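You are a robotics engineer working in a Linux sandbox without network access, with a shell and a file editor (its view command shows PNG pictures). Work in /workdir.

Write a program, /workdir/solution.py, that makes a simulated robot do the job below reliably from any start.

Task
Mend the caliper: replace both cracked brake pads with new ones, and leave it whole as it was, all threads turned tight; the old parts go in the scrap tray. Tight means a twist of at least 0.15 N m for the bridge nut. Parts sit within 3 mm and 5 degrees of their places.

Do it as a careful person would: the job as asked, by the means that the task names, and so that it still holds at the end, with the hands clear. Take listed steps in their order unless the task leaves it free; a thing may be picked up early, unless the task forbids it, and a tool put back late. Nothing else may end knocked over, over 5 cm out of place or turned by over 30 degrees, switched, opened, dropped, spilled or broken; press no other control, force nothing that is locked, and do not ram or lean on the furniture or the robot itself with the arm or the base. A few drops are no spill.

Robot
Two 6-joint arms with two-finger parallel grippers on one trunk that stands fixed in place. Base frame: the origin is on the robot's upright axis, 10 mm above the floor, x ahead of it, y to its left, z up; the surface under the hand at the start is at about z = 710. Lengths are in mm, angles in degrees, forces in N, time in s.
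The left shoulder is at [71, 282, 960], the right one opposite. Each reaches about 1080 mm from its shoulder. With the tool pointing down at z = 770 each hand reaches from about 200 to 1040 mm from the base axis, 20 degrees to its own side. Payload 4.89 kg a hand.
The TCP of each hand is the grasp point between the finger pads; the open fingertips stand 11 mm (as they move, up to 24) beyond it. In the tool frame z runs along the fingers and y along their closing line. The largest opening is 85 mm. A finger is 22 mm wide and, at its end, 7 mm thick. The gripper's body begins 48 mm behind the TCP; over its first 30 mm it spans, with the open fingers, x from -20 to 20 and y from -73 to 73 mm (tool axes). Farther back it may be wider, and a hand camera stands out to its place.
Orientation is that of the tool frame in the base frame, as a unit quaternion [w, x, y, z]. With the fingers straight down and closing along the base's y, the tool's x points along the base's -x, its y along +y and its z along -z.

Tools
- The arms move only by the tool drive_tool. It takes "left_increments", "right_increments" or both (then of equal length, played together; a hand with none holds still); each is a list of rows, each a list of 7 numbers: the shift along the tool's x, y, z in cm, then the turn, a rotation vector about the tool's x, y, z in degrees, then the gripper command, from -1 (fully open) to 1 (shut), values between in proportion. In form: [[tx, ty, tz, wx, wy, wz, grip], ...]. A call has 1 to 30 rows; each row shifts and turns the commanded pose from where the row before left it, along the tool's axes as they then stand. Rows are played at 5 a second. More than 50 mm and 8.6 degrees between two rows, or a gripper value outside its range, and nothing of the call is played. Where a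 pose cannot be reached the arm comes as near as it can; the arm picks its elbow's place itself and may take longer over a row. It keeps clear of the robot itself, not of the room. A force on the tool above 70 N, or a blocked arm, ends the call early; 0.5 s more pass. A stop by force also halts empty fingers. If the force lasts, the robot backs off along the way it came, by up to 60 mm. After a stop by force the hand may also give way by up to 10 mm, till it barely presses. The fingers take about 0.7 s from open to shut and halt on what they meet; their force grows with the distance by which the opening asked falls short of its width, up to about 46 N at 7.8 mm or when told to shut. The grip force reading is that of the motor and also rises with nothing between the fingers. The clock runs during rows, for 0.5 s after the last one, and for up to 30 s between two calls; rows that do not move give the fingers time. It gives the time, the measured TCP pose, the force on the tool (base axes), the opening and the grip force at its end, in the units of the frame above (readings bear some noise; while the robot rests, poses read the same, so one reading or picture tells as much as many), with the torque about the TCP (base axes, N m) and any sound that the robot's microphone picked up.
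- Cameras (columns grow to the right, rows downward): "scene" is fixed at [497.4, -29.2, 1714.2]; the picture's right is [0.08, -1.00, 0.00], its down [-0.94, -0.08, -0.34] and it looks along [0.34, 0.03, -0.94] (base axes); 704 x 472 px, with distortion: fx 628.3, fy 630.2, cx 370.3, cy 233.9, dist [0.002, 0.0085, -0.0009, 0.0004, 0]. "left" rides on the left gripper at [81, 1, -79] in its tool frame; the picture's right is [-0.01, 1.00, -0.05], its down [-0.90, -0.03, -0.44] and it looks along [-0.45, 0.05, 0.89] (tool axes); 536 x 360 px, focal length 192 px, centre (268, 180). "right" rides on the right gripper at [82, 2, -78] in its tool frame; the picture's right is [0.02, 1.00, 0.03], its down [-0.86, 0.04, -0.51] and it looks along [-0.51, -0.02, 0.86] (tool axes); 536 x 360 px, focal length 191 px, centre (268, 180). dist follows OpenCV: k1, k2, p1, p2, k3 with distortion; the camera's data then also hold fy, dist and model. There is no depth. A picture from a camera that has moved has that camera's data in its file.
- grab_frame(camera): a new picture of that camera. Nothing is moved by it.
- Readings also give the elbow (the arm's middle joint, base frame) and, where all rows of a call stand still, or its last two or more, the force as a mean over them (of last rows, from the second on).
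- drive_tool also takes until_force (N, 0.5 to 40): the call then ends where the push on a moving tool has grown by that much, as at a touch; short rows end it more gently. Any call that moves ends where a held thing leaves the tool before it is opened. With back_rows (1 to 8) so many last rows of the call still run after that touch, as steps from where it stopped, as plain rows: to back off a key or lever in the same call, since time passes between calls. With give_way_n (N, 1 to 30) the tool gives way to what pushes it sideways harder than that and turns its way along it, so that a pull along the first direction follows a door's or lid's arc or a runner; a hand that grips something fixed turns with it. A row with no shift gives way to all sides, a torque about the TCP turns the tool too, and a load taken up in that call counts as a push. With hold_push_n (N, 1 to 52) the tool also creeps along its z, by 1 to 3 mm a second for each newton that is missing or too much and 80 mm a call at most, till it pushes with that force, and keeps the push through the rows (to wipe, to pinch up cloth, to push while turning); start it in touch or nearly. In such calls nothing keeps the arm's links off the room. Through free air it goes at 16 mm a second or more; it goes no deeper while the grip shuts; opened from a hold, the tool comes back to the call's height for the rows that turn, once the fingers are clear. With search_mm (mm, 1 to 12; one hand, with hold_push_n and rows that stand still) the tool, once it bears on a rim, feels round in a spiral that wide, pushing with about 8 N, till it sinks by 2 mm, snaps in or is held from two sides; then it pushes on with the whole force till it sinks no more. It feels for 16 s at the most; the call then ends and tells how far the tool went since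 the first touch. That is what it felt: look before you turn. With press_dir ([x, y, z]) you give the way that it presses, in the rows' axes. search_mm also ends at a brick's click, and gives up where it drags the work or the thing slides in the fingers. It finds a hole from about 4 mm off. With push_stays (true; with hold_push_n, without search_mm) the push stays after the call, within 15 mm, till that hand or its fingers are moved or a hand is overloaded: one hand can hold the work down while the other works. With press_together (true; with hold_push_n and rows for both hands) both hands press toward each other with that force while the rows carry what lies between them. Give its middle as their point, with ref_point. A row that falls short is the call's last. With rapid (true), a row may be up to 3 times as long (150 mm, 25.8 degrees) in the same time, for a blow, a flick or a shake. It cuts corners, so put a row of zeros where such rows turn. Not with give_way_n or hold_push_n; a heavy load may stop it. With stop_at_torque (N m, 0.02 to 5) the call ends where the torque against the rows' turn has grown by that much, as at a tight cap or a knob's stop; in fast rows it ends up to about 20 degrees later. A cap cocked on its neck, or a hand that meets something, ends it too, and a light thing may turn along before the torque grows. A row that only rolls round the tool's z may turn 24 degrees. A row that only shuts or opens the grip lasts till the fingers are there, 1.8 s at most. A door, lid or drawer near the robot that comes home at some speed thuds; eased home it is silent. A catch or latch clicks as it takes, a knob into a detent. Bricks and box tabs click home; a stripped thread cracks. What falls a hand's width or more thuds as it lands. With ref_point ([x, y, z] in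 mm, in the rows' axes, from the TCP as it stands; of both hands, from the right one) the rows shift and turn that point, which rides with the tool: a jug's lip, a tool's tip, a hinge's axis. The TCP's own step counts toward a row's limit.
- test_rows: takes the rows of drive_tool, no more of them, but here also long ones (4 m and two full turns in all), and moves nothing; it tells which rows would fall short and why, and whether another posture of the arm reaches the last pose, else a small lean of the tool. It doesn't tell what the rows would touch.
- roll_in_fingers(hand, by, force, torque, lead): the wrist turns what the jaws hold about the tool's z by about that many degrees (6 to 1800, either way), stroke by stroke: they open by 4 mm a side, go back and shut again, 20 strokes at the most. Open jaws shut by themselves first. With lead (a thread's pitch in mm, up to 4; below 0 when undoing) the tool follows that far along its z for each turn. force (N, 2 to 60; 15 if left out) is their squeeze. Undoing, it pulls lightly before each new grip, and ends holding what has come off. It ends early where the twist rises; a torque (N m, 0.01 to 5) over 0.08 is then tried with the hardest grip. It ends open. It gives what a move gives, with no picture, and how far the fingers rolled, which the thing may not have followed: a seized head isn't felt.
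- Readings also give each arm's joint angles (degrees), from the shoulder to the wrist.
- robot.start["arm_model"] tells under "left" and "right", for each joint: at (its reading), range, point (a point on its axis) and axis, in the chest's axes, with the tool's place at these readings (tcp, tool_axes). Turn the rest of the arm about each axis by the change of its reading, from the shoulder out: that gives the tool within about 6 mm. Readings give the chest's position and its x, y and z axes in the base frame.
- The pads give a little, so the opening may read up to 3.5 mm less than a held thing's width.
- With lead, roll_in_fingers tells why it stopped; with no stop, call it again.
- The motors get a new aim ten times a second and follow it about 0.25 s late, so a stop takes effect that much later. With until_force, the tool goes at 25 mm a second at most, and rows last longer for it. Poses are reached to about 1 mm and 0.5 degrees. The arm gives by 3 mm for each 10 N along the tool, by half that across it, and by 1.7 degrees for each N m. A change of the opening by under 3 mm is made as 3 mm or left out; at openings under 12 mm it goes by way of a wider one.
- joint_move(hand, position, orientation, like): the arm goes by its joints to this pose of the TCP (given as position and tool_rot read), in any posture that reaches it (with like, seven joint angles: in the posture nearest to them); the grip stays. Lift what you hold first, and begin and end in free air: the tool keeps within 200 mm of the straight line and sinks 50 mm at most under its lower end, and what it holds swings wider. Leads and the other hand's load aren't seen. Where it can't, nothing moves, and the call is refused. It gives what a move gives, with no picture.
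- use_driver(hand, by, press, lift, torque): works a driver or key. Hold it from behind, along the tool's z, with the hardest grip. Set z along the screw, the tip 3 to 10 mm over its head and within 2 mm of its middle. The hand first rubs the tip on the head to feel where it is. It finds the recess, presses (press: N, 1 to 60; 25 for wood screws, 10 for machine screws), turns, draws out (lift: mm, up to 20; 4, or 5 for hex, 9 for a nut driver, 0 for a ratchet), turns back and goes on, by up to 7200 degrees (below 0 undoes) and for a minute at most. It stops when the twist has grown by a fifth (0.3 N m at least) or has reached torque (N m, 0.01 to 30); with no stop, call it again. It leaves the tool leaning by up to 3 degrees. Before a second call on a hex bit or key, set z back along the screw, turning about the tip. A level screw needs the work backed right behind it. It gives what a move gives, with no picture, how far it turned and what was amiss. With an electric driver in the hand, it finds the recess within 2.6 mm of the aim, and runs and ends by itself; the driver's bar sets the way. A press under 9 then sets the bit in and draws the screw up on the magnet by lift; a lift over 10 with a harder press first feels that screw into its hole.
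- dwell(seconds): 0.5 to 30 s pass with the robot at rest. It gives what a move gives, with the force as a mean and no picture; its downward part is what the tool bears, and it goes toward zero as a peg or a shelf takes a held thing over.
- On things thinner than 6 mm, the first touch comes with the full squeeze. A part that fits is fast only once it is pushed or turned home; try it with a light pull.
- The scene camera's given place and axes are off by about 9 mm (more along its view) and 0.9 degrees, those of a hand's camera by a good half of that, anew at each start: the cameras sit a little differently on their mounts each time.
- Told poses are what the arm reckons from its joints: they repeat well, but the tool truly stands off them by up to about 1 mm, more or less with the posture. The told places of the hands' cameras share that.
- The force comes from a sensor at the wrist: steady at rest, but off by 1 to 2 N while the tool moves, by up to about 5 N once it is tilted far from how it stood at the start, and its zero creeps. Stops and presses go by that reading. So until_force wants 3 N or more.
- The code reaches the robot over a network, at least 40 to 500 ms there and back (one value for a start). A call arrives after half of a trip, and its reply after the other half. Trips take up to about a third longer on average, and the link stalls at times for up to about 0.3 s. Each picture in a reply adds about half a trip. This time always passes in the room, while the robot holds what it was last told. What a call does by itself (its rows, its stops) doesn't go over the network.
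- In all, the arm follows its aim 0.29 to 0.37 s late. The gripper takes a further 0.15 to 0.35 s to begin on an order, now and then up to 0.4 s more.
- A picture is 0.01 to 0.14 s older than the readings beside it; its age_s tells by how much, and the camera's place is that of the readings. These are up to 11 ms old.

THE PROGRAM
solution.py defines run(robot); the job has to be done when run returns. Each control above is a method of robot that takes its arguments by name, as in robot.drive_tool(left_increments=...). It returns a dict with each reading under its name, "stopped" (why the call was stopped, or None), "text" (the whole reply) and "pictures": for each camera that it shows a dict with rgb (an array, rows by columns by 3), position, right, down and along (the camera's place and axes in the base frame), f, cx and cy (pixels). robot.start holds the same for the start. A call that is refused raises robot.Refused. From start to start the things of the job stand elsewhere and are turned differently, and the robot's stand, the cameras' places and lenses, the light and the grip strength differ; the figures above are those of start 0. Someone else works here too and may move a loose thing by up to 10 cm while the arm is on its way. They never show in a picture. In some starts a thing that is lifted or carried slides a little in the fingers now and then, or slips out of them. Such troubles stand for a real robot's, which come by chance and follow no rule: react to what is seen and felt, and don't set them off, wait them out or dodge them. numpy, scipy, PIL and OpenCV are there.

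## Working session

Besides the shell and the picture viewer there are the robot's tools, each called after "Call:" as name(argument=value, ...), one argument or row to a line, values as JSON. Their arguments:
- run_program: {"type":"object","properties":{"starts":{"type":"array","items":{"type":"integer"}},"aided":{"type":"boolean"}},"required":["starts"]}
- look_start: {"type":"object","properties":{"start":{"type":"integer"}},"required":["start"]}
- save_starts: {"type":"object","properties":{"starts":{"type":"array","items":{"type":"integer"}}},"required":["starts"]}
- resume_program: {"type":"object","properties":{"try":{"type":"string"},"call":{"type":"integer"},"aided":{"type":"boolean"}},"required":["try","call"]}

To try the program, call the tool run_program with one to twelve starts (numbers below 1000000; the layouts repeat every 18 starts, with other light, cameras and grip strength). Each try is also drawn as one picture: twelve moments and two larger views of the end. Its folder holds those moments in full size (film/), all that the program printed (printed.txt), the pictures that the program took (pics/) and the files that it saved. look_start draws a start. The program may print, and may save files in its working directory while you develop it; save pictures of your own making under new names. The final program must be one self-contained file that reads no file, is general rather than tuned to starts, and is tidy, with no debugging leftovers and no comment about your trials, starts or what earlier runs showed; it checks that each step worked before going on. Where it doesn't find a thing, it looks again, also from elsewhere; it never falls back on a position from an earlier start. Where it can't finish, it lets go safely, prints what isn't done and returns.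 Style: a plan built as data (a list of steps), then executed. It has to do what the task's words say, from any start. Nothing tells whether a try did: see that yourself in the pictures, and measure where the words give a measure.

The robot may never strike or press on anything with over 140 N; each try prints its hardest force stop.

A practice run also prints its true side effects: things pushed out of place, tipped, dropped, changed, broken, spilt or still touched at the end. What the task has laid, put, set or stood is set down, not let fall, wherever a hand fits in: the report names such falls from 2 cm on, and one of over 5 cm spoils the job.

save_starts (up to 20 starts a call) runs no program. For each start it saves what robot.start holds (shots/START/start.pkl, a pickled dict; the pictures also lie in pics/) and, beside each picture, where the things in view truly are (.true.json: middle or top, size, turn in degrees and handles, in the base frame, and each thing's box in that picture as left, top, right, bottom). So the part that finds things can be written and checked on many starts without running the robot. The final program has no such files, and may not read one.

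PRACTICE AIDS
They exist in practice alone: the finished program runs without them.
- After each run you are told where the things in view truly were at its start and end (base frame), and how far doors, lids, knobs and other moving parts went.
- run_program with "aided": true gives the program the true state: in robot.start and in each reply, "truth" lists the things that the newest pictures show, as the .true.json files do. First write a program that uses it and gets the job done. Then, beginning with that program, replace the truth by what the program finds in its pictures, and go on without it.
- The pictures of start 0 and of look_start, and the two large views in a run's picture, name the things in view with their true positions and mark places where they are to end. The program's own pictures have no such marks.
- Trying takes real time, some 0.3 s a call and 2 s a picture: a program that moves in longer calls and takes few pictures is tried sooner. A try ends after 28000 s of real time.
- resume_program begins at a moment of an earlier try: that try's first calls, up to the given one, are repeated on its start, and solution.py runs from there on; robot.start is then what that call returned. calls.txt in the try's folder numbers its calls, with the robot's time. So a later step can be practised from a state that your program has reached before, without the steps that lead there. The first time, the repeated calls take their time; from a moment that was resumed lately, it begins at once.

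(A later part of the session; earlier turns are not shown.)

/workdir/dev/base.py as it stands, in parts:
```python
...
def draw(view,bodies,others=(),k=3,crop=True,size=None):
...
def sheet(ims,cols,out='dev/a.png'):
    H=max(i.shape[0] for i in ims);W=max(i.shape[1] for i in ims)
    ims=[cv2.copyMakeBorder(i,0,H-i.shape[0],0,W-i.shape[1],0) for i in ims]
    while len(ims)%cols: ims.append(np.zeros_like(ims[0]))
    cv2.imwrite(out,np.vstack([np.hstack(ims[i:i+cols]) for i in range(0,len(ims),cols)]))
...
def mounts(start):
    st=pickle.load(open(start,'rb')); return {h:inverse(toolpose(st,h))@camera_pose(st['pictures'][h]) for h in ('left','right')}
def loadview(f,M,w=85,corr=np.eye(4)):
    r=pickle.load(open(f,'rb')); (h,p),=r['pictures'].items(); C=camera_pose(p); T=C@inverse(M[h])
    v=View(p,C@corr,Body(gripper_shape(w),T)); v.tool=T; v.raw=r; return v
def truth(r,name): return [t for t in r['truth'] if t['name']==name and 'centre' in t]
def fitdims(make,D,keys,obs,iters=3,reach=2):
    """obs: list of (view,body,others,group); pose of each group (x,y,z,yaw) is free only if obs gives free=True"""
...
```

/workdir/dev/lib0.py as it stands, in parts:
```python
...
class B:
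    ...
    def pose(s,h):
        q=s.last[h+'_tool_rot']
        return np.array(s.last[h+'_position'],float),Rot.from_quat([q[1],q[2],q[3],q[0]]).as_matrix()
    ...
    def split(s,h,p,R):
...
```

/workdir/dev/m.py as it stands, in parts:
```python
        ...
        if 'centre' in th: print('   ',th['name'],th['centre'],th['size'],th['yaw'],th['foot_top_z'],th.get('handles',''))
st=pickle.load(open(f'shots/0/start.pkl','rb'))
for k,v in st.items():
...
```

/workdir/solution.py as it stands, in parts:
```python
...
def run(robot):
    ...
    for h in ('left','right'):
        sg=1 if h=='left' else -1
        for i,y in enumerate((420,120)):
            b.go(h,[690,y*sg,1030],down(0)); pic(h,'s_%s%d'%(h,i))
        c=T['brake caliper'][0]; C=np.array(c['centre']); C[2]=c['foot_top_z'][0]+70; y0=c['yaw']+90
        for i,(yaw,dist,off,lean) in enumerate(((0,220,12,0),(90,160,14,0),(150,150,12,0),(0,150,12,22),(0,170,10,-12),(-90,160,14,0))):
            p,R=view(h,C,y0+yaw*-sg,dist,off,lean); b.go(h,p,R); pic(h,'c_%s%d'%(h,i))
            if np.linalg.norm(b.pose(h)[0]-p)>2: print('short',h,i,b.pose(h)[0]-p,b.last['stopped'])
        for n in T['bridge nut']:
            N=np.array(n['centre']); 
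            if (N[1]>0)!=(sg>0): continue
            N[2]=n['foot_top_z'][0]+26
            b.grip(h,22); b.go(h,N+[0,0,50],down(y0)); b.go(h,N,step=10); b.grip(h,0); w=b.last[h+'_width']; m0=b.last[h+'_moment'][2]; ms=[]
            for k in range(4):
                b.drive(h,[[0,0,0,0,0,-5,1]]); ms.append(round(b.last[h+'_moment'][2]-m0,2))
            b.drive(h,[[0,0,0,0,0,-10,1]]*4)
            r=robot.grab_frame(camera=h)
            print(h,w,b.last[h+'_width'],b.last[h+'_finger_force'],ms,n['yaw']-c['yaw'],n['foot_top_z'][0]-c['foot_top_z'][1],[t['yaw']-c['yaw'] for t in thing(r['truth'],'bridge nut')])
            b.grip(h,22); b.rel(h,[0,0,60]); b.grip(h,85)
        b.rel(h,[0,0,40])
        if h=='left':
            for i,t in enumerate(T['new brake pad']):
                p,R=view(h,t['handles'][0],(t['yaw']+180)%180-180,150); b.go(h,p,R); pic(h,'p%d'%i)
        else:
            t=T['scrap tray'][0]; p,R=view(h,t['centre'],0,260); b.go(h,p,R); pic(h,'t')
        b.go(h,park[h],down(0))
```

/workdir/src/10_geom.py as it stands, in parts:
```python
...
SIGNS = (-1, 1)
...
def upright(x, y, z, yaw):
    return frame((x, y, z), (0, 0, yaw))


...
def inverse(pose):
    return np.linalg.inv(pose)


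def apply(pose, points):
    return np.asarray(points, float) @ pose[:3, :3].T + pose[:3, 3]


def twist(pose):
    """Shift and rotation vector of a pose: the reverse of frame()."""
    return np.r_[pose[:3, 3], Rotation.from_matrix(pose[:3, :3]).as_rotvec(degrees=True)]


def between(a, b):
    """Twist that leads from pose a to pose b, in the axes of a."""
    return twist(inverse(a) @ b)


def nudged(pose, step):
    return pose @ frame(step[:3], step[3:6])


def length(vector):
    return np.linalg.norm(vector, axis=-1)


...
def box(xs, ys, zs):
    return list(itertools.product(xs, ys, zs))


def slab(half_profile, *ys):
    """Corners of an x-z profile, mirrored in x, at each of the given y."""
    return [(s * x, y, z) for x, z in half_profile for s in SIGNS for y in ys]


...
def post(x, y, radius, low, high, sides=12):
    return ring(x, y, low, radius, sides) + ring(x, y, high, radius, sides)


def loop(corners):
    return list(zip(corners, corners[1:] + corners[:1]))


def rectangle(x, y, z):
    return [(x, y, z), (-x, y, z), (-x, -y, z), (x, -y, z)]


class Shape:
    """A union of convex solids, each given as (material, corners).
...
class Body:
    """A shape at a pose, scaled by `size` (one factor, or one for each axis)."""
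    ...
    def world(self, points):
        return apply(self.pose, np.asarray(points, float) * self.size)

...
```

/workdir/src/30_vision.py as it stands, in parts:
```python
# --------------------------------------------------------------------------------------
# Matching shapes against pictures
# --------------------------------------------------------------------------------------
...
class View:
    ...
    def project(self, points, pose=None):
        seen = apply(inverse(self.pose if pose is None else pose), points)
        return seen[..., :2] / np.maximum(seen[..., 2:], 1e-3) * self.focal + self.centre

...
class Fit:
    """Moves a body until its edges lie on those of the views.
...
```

View /workdir/dev/a.png

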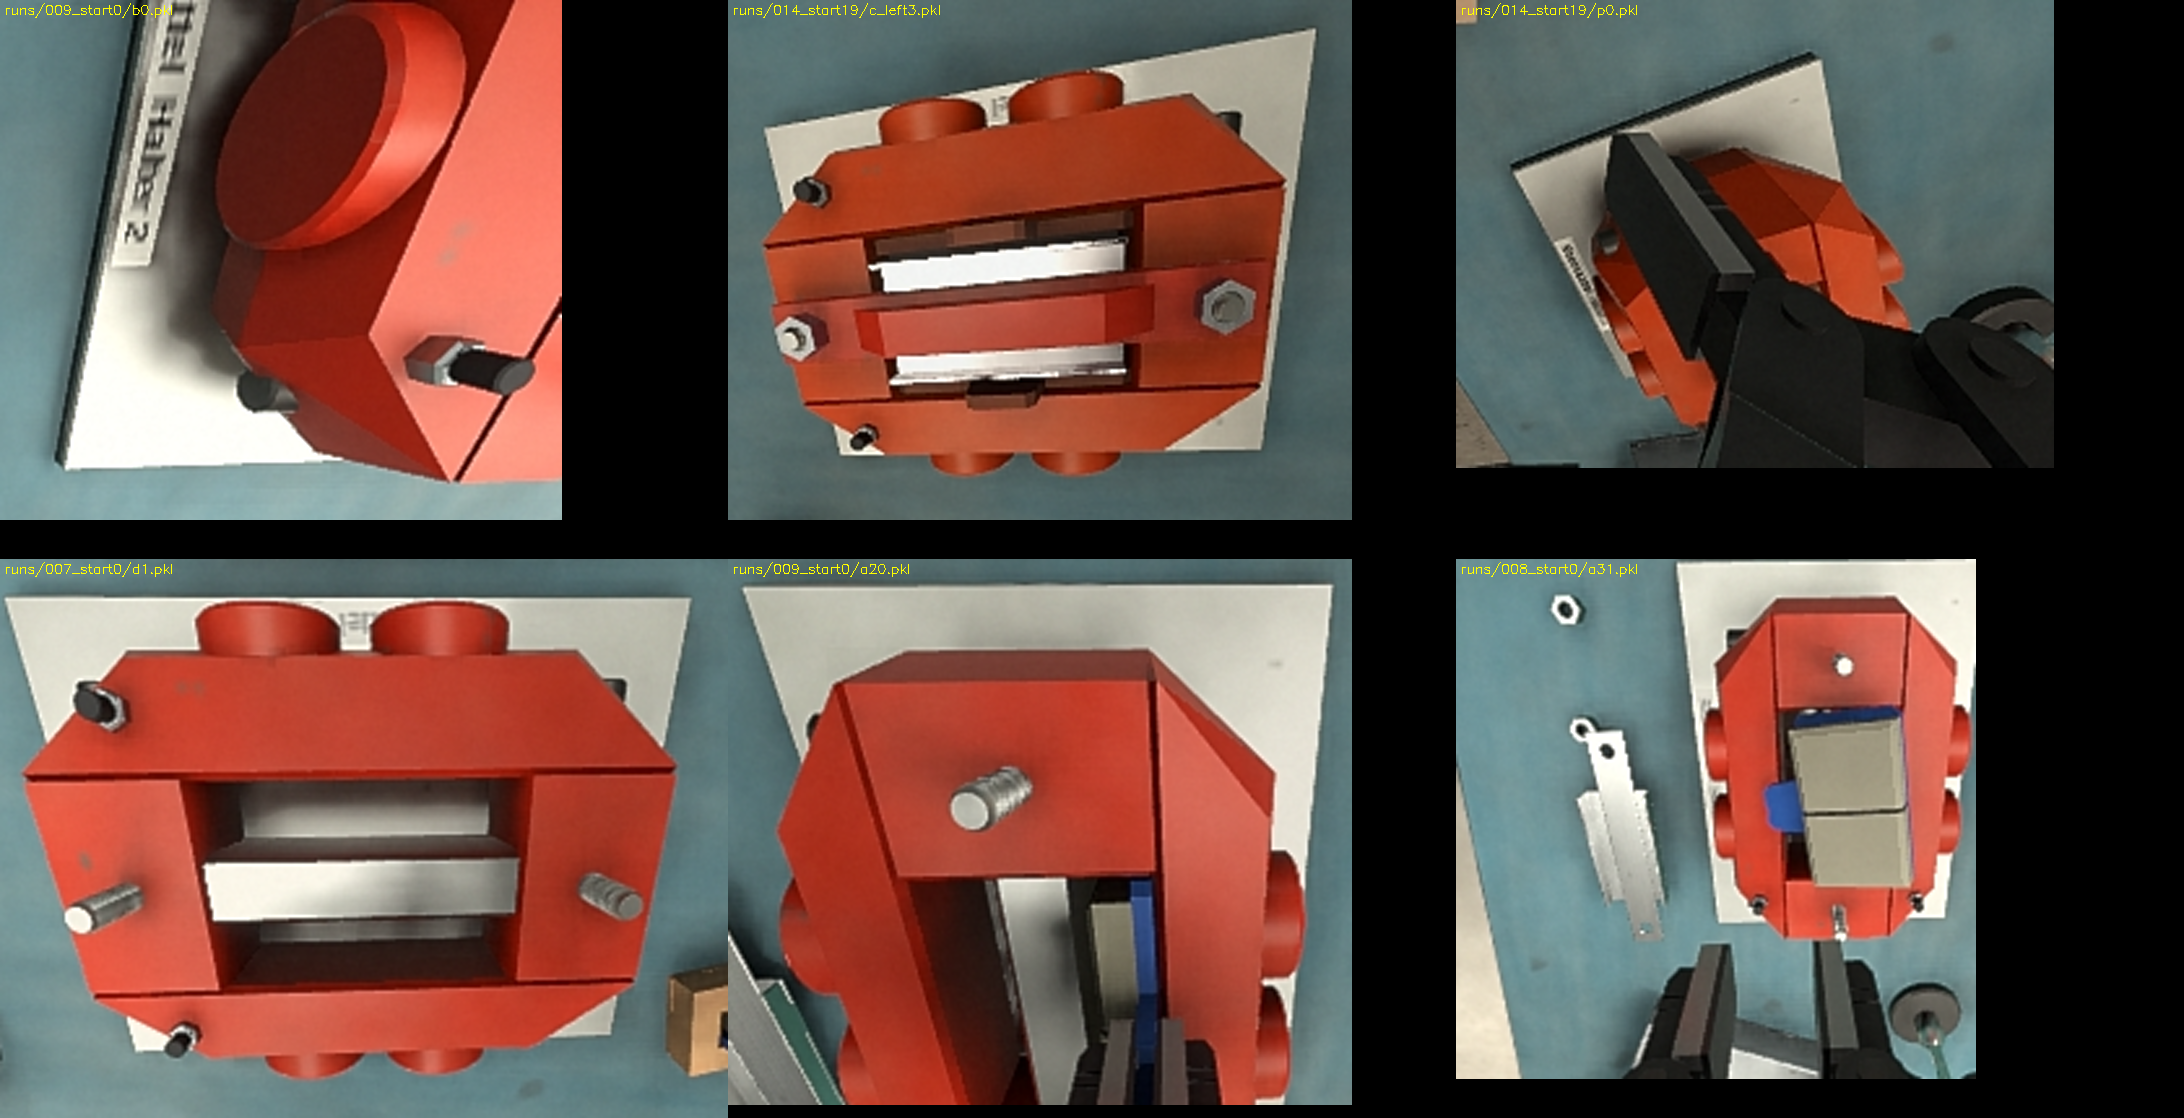

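```bash
cd /workdir && cat > dev/cal2.py <<'E'
exec(open('dev/base.py').read())
import copy
D=dict(px=115,py=85,pz=6,top=70,xt=87.7,xm=98.7,zm=33,xb=80,zb=12,yi=30,yo=57.4,oxt=57.2,oxm=69.8,ozm=44,oym=58,oyb=57,otop=65.3,wx=47.5,cx=24,cr=19.5,cz=43,cy=69,dy=8.5,dz=64,bev=1.5,itop=70)
def make(D):
    globals().update(D)
    inner=[(xt,top),(xm,zm),(xb,zb)]
    sol=[];scr=[('plate',box((-px,px),(-py,py),(0,pz))),('red',box((-wx,wx),(-yi,yi),(zb,top-.3)))]
    for s in SIGNS:
        sol.append(('red',slab([(xt,itop),(xm,zm),(xb,zb)],s*yi)+slab([(oxt,otop)],s*yo)+slab([(oxm,ozm)],s*oym)+slab([(oxt,zb)],s*oyb)))
        sol.append(('red',[(s*x,y,z) for x,z in inner+[(wx,top),(wx,zb)] for y in (-yi-.1,yi+.1)]))
        for t in SIGNS: sol.append(('red',[(x,t*y,z) for x,z,y in post(s*cx,cz,cr,50,cy,20)]))
        scr.append(('steel',post(s*68,0,5,70,98,6))); scr.append(('steel',post(62,s*46,7,66,86,6))); scr.append(('steel',post(s*78,-45,16,0,30,6)))
    return Shape(sol,loop(rectangle(px,py,pz))+[((s*wx,-27,top),(s*wx,27,top)) for s in SIGNS],scr)
cover=Shape(screens=[('x',box((-84,84),(-13,13),(70,85))),('x',box((-46,46),(-9,9),(70,101))),('x',box((-77,77),(-8,8),(70,96))),('x',box((-43,43),(-22,22),(70,83))),('x',box((-15,15),(-30,30),(70,94)))])
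def red(rgb): return (rgb[...,0]>1.7*rgb[...,1]+6)&(rgb[...,0]>1.5*rgb[...,2]+6)
def sil(v,b):
    m=ndimage.binary_fill_holes(ndimage.binary_closing(red(v.rgb),iterations=2)); L,n=ndimage.label(m)
    e=np.zeros(m.shape,np.uint8); cv2.fillConvexPoly(e,cv2.convexHull(v.project(b.world(b.shape.points)).astype(np.int32)),1)
    k=np.bincount(L[e>0],minlength=2)[1:].argmax()+1
    w=copy.copy(v); w.rgb=cv2.GaussianBlur(np.dstack([(L==k)*np.float32(60)]*3),(0,0),.8); return w
if __name__=='__main__':
  groups=[]
  for d in sorted(glob.glob('runs/014_*')):
    M=mounts(d+'/start.pkl')
    for h in ('left','right'):
        vs=[loadview(f'{d}/c_{h}{i}.pkl',M) for i in range(6)]
        t=truth(vs[0].raw,'brake caliper')[0]; s=(t['size'][0]+t['size'][1])/400
        b=Body(make(D),upright(*t['centre'][:2],t['foot_top_z'][0],t['yaw']),s)
        b0=copy.copy(b); b0.shape=copy.copy(b.shape); b0.shape.edges=b.shape.edges[6:]; b0.shape.line_count=0
        f=Fit(b0,[sil(v,b) for v in vs],(9,9,9,0,0,3,.03),[Body(cover,b.pose,s)],(25,15,8,4),(4,4,4,1,1,1))
        for v in vs: v.pose=v.pose@f.mount
        groups.append(dict(n=d[-2:]+h,vs=vs,b=Body(b.shape,f.body.pose,f.body.size),t=b,m=f.mount,s0=f.score))
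  for it in range(6):
    obs=[]
    for g in groups:
        o=[Body(cover,g['b'].pose,g['b'].size)]
        f=Fit(g['b'],g['vs'],(9,9,9,0,0,3,.03),o,(5,4,3,2) if it==0 else (2,1.5),(4,4,4,1,1,1))
        g['b']=f.body; g['m']=g['m']@f.mount; g['f']=f
        for i,v in enumerate(g['vs']):
            v2=copy.copy(v); v2.pose=nudged(v.pose,f.state[9:15]+f.state[15+6*i:21+6*i]); obs.append((v2,g['b'],o)); v.pose=v.pose@f.mount
    fitdims(make,D,'py pz xt xm zm yo oxt oxm ozm oym otop wx cx cr cz cy itop'.split(),obs,2,4 if it<2 else 2)
  for g in groups: print(g['n'],between(g['t'].pose,g['b'].pose)[[0,1,2,5]],round(g['b'].size[0]/g['t'].size[0],4),twist(g['m']),round(g['s0'],2),round(g['f'].score,2))
  pickle.dump({g['n']:(g['m'],g['b'].pose,g['b'].size) for g in groups},open('dev/cal.pkl','wb'))
  sheet([draw(v,[b],o,size=600) for v,b,o in obs[84:90]],3)
E
time python dev/cal2.py
```

```text
{'py': 84.63, 'pz': 6.13, 'xt': 87.61, 'xm': 96.15, 'zm': 37.71, 'yo': 57.9, 'oxt': 57.56, 'oxm': 70.76, 'ozm': 45.35, 'oym': 57.58, 'otop': 63.93, 'wx': 47.49, 'cx': 24.01, 'cr': 19.44, 'cz': 42.56, 'cy': 69.22, 'itop': 71.92} med 0.259
{'py': 84.61, 'pz': 6.12, 'xt': 87.64, 'xm': 96.07, 'zm': 37.07, 'yo': 57.97, 'oxt': 57.6, 'oxm': 71.27, 'ozm': 45.62, 'oym': 57.22, 'otop': 63.75, 'wx': 47.52, 'cx': 24.03, 'cr': 19.44, 'cz': 42.37, 'cy': 69.32, 'itop': 71.97} med 0.239
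{'py': 84.64, 'pz': 6.12, 'xt': 87.64, 'xm': 96.03, 'zm': 37.06, 'yo': 57.83, 'oxt': 57.5, 'oxm': 71.47, 'ozm': 45.85, 'oym': 56.9, 'otop': 63.87, 'wx': 47.57, 'cx': 24.06, 'cr': 19.47, 'cz': 42.19, 'cy': 69.41, 'itop': 72.24} med 0.216
{'py': 84.66, 'pz': 6.12, 'xt': 87.66, 'xm': 96.04, 'zm': 36.94, 'yo': 57.82, 'oxt': 57.51, 'oxm': 71.7, 'ozm': 46.16, 'oym': 56.58, 'otop': 63.83, 'wx': 47.59, 'cx': 24.08, 'cr': 19.48, 'cz': 42.08, 'cy': 69.47, 'itop': 72.31} med 0.209
{'py': 84.67, 'pz': 6.13, 'xt': 87.68, 'xm': 96.06, 'zm': 36.87, 'yo': 57.85, 'oxt': 57.53, 'oxm': 71.91, 'ozm': 46.31, 'oym': 56.37, 'otop': 63.77, 'wx': 47.61, 'cx': 24.09, 'cr': 19.49, 'cz': 42.0, 'cy': 69.51, 'itop': 72.31} med 0.206
{'py': 84.68, 'pz': 6.15, 'xt': 87.69, 'xm': 96.08, 'zm': 36.84, 'yo': 57.87, 'oxt': 57.56, 'oxm': 72.08, 'ozm': 46.32, 'oym': 56.26, 'otop': 63.73, 'wx': 47.62, 'cx': 24.1, 'cr': 19.5, 'cz': 41.94, 'cy': 69.54, 'itop': 72.31} med 0.203
19left [ 0.6  -0.75  0.82  0.15] 1.001 [ 0.78 -0.79  5.83  0.36  0.23 -0.1 ] 0.83 0.94
19right [ 0.5  -0.67  1.94  0.29] 1.0001 [ -1.04   0.31 -10.46   0.42  -0.17  -0.13] 0.69 0.92
20left [0.14 0.31 1.32 0.24] 0.9971 [-4.07 -0.47  2.39 -0.12  0.55 -0.64] 0.78 0.92
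20right [ 0.12 -0.16  1.35 -0.27] 0.996 [ 5.08  2.51 -1.7   0.15  0.47 -0.03] 0.81 0.94
21left [0.18 0.38 0.77 0.15] 0.9999 [-0.04 -5.27 -0.85  0.08 -0.06 -0.19] 0.79 0.92
21right [-0.37 -0.62  0.82  0.2 ] 0.9994 [ -2.07   3.21 -11.99   0.62   0.09   0.06] 0.79 0.95
22left [-0.64 -0.91  0.27  0.03] 0.9989 [ 2.04  2.07  0.1   0.35 -0.36 -0.26] 0.79 0.94
22right [ 0.82  0.07 -0.01 -0.08] 0.9939 [-1.53 -0.94 -0.94  0.66 -0.14  0.23] 0.75 0.93
23left [-0.19 -0.14  1.48  0.67] 0.9915 [-0.51 -3.92  0.64 -0.68  0.31  0.09] 0.63 0.88
23right [-0.31  0.17  0.31  0.25] 0.9984 [ 7.25  3.04  3.06  0.45 -0.26  0.35] 0.7 0.93
24left [ 0.14 -0.64  0.02 -0.34] 1.0005 [ 3.93 -3.46  8.25  0.09  0.46 -0.05] 0.75 0.93
24right [-0.18 -0.35  1.25 -0.49] 0.9951 [-3.48  3.8   8.19  0.33 -0.45  0.38] 0.77 0.95
25left [-0.52  0.26  0.75  0.01] 0.9984 [-0.76  5.01  6.24  0.31 -0.54  0.19] 0.72 0.95
25right [-0.24  0.05  0.88  0.01] 0.9999 [0.83 3.36 2.3  0.6  0.29 0.03] 0.58 0.91
26left [ 0.7  -0.43 -0.5   0.39] 1.0004 [-0.3   0.75 -0.89  0.24 -0.01  0.61] 0.81 0.94
26right [ 0.67 -0.96  0.12  0.78] 0.9973 [-1.14 -0.27 -2.06 -0.15  0.25  0.06] 0.82 0.94
27left [ 0.84 -0.96  1.51  0.03] 1.0006 [ 0.02 -2.5  -8.09  0.14  0.66 -0.58] 0.8 0.93
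27right [-0.18 -0.09 -0.48 -0.8 ] 1.0049 [-6.27  4.91 -0.2  -0.22 -0.53  0.28] 0.79 0.93
31left [ 0.28 -0.14  0.72  0.21] 1.0006 [-2.89 -2.68 -0.45  0.22 -0.6   0.66] 0.81 0.93
31right [ 0.37 -0.15  0.08  0.2 ] 1.0027 [-4.26 -2.89 -2.64  0.64 -0.23 -0.19] 0.78 0.94
33left [-0.36 -0.49  0.1  -0.12] 0.9978 [-0.88 -4.46  3.01 -0.01  0.51 -0.29] 0.78 0.93
33right [-0.37 -0.67  2.64 -0.25] 0.9961 [ 8.47  1.91 -0.79  1.02  0.12  0.25] 0.63 0.89
34left [ 0.14 -0.81  0.84 -0.09] 0.998 [ 5.94  5.61  2.6   0.04 -0.39  0.29] 0.74 0.93
34right [ 0.2  -0.74  0.58 -0.55] 0.9984 [ 3.76 -4.16 -2.95  0.82  0.43 -0.28] 0.77 0.94
real	1m21.951s
user	2m40.325s
sys	0m2.325s
```

View /workdir/dev/a.png

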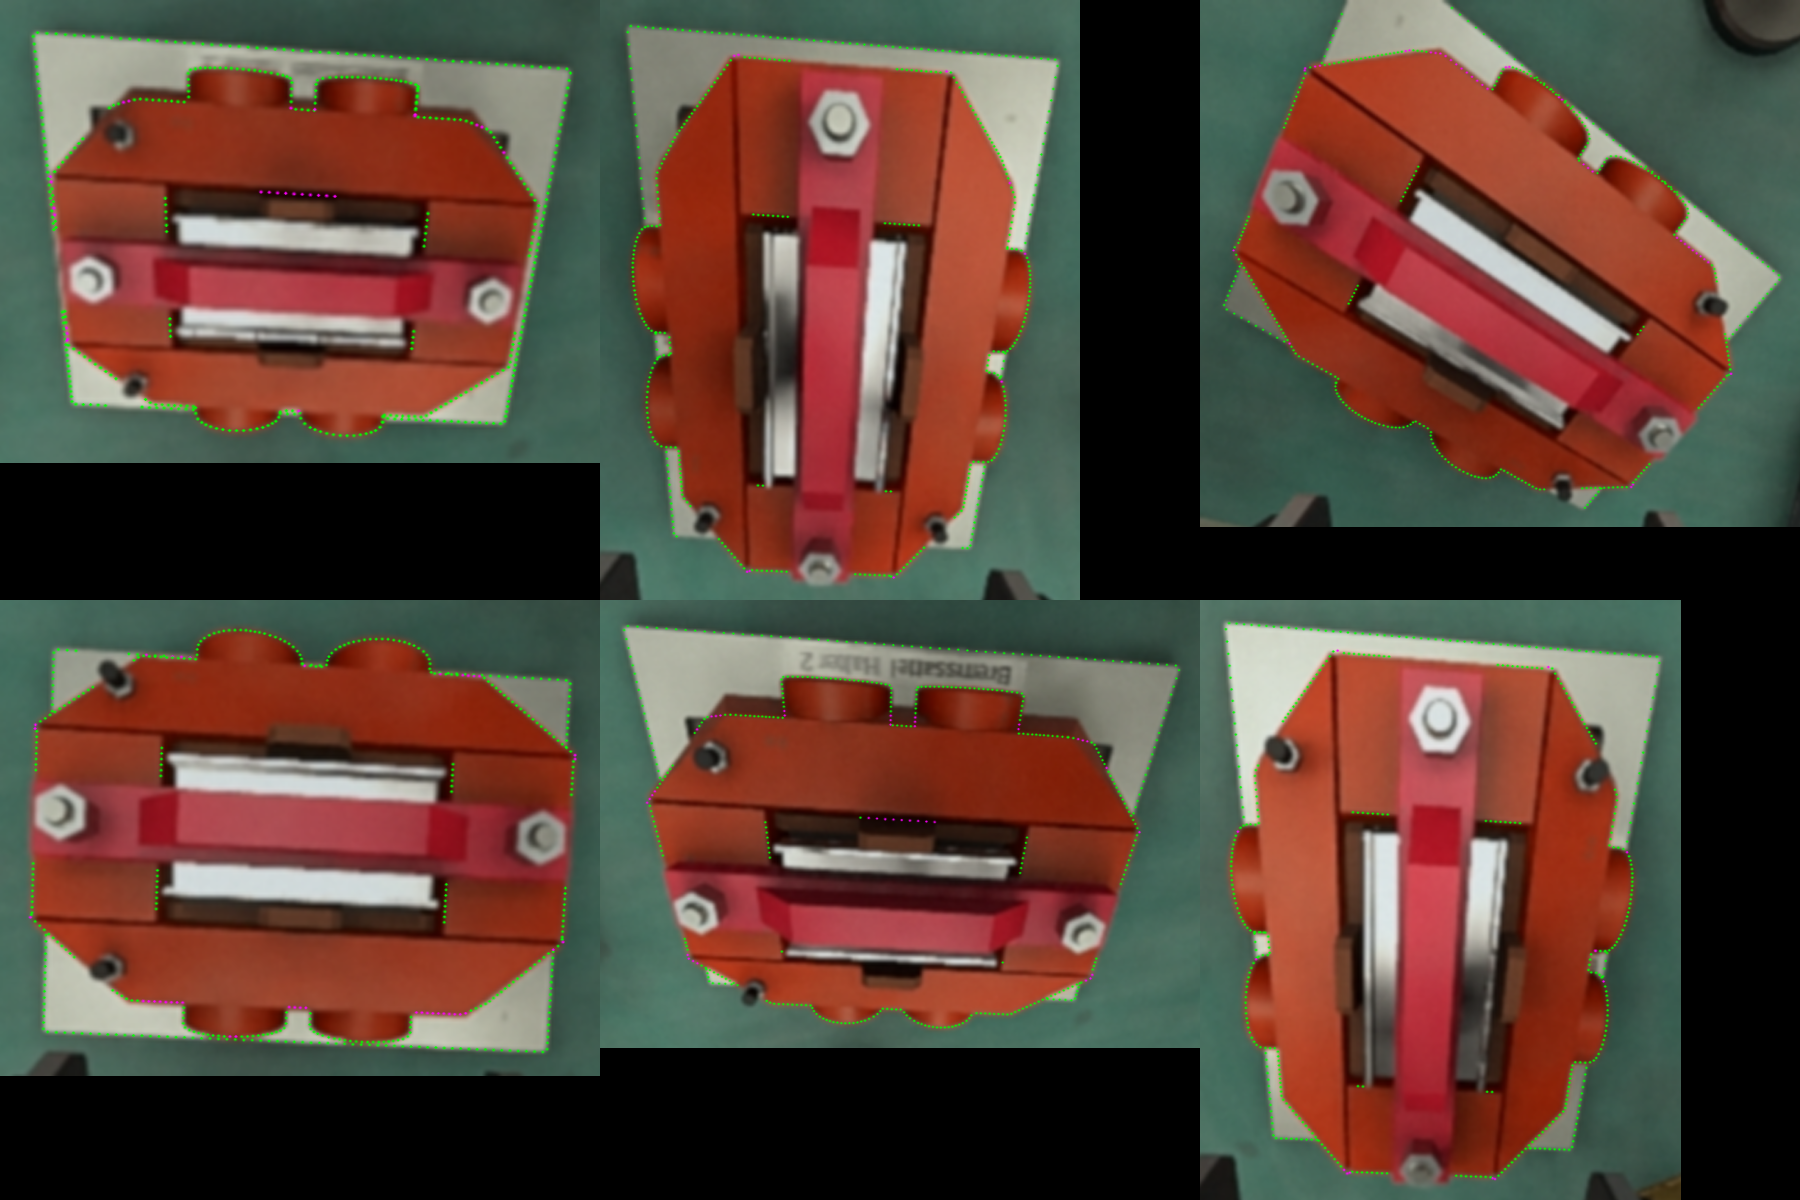

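```bash
cd /workdir && cat > dev/s0.py <<'E'
exec(open('dev/cal2.py').read().split("if __name__")[0])
M=mounts('shots/0/start.pkl')
vs=[loadview(f'runs/002_start0/a{i}.pkl',M) for i in range(11)]
t=truth(vs[0].raw,'brake caliper')[0]; s=(t['size'][0]+t['size'][1])/400
D.update({'py': 84.68, 'pz': 6.15, 'xt': 87.69, 'xm': 96.08, 'zm': 36.84, 'yo': 57.87, 'oxt': 57.56, 'oxm': 72.08, 'ozm': 46.32, 'oym': 56.26, 'otop': 63.73, 'wx': 47.62, 'cx': 24.1, 'cr': 19.5, 'cz': 41.94, 'cy': 69.54, 'itop': 72.31})
b=Body(make(D),upright(*t['centre'][:2],t['foot_top_z'][0],t['yaw']),s)
f=Fit(b,vs,(9,9,9,0,0,3,.03),[Body(cover,b.pose,s)],(12,10,8,6,4,3,2,2,1.5),(4,4,4,1,1,1))
print(f.score,twist(f.mount),between(b.pose,f.body.pose),f.body.size)
pickle.dump((f.mount,f.body.pose,f.body.size),open('dev/s0.pkl','wb'))
ims=[]
for n,fs in (('caliper bridge','005/b2 005/b4 005/b6 009/a00 009/c1'),('pad spring','005/c1 005/c2 009/a20 009/b0 009/b1'),('new brake pad','008/d1 005/p40 007/d1 009/a10'),('cracked brake pad','007/d0 007/c20'),('bridge nut','009/b2 010/d2 005/n40 009/d1')):
  for x in fs.split():
    v=loadview('runs/%s_start0/%s.pkl'%tuple(x.split('/')),M,corr=f.mount); T=truth(v.raw,n)
    if not T: print('none',x); continue
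    t=min(T,key=lambda t:length(v.pose[:3,3]-t['centre'])); c=v.project(np.array(t['centre'])); r=max(t['size'])*.62*v.focal[0]/apply(inverse(v.pose),t['centre'])[2]+8
    k=190/r; A=np.array([[k,0,190-k*c[0]],[0,k,190-k*c[1]]]); im=cv2.warpAffine(list(v.raw['pictures'].values())[0]['rgb'][:,:,::-1].copy(),A,(380,380),flags=cv2.INTER_CUBIC); cv2.putText(im,x,(3,14),0,.5,(0,255,255)); ims.append(im)
sheet(ims,5)
E
python dev/s0.py
```

```text
0.8523219814241486 [ 6.74  0.31  3.17  0.08 -0.3   0.05] [-1.21  0.61  0.23  0.    0.    0.02] [0.93 0.93 0.93]Traceback (most recent call last):
  File "/workdir/dev/s0.py", line 13, in <module>
    v=loadview('runs/%s_start0/%s.pkl'%tuple(x.split('/')),M,corr=f.mount); T=truth(v.raw,n)
  File "<string>", line 33, in loadview
KeyError: 'scene'
```

View /workdir/dev/a.png

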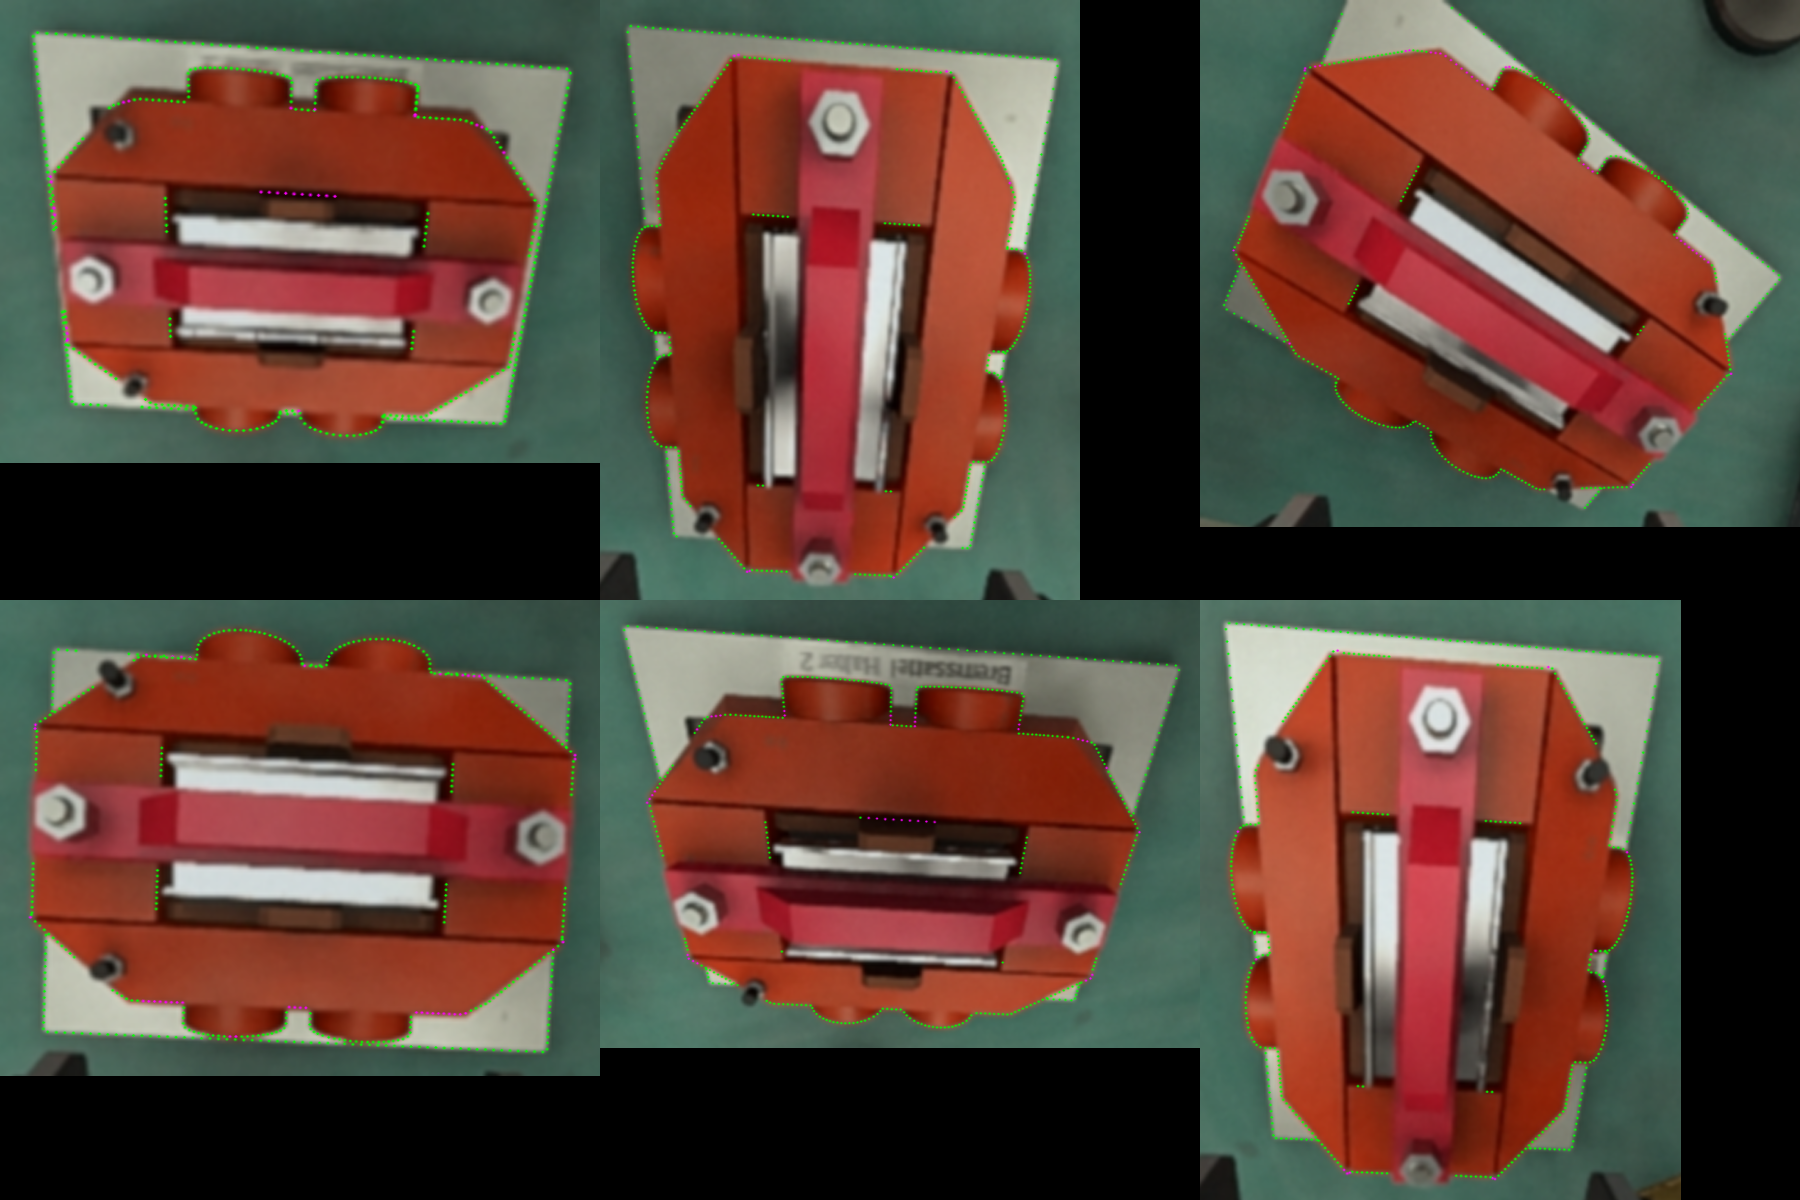

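```bash
cd /workdir && sed -i 's/T=C@inverse(M\[h\])/T=C@inverse(M.get(h,frame((0,0,500))))/' dev/base.py && python dev/s0.py
```

```text
0.8523219814241486 [ 6.74  0.31  3.17  0.08 -0.3   0.05] [-1.21  0.61  0.23  0.    0.    0.02] [0.93 0.93 0.93]
```

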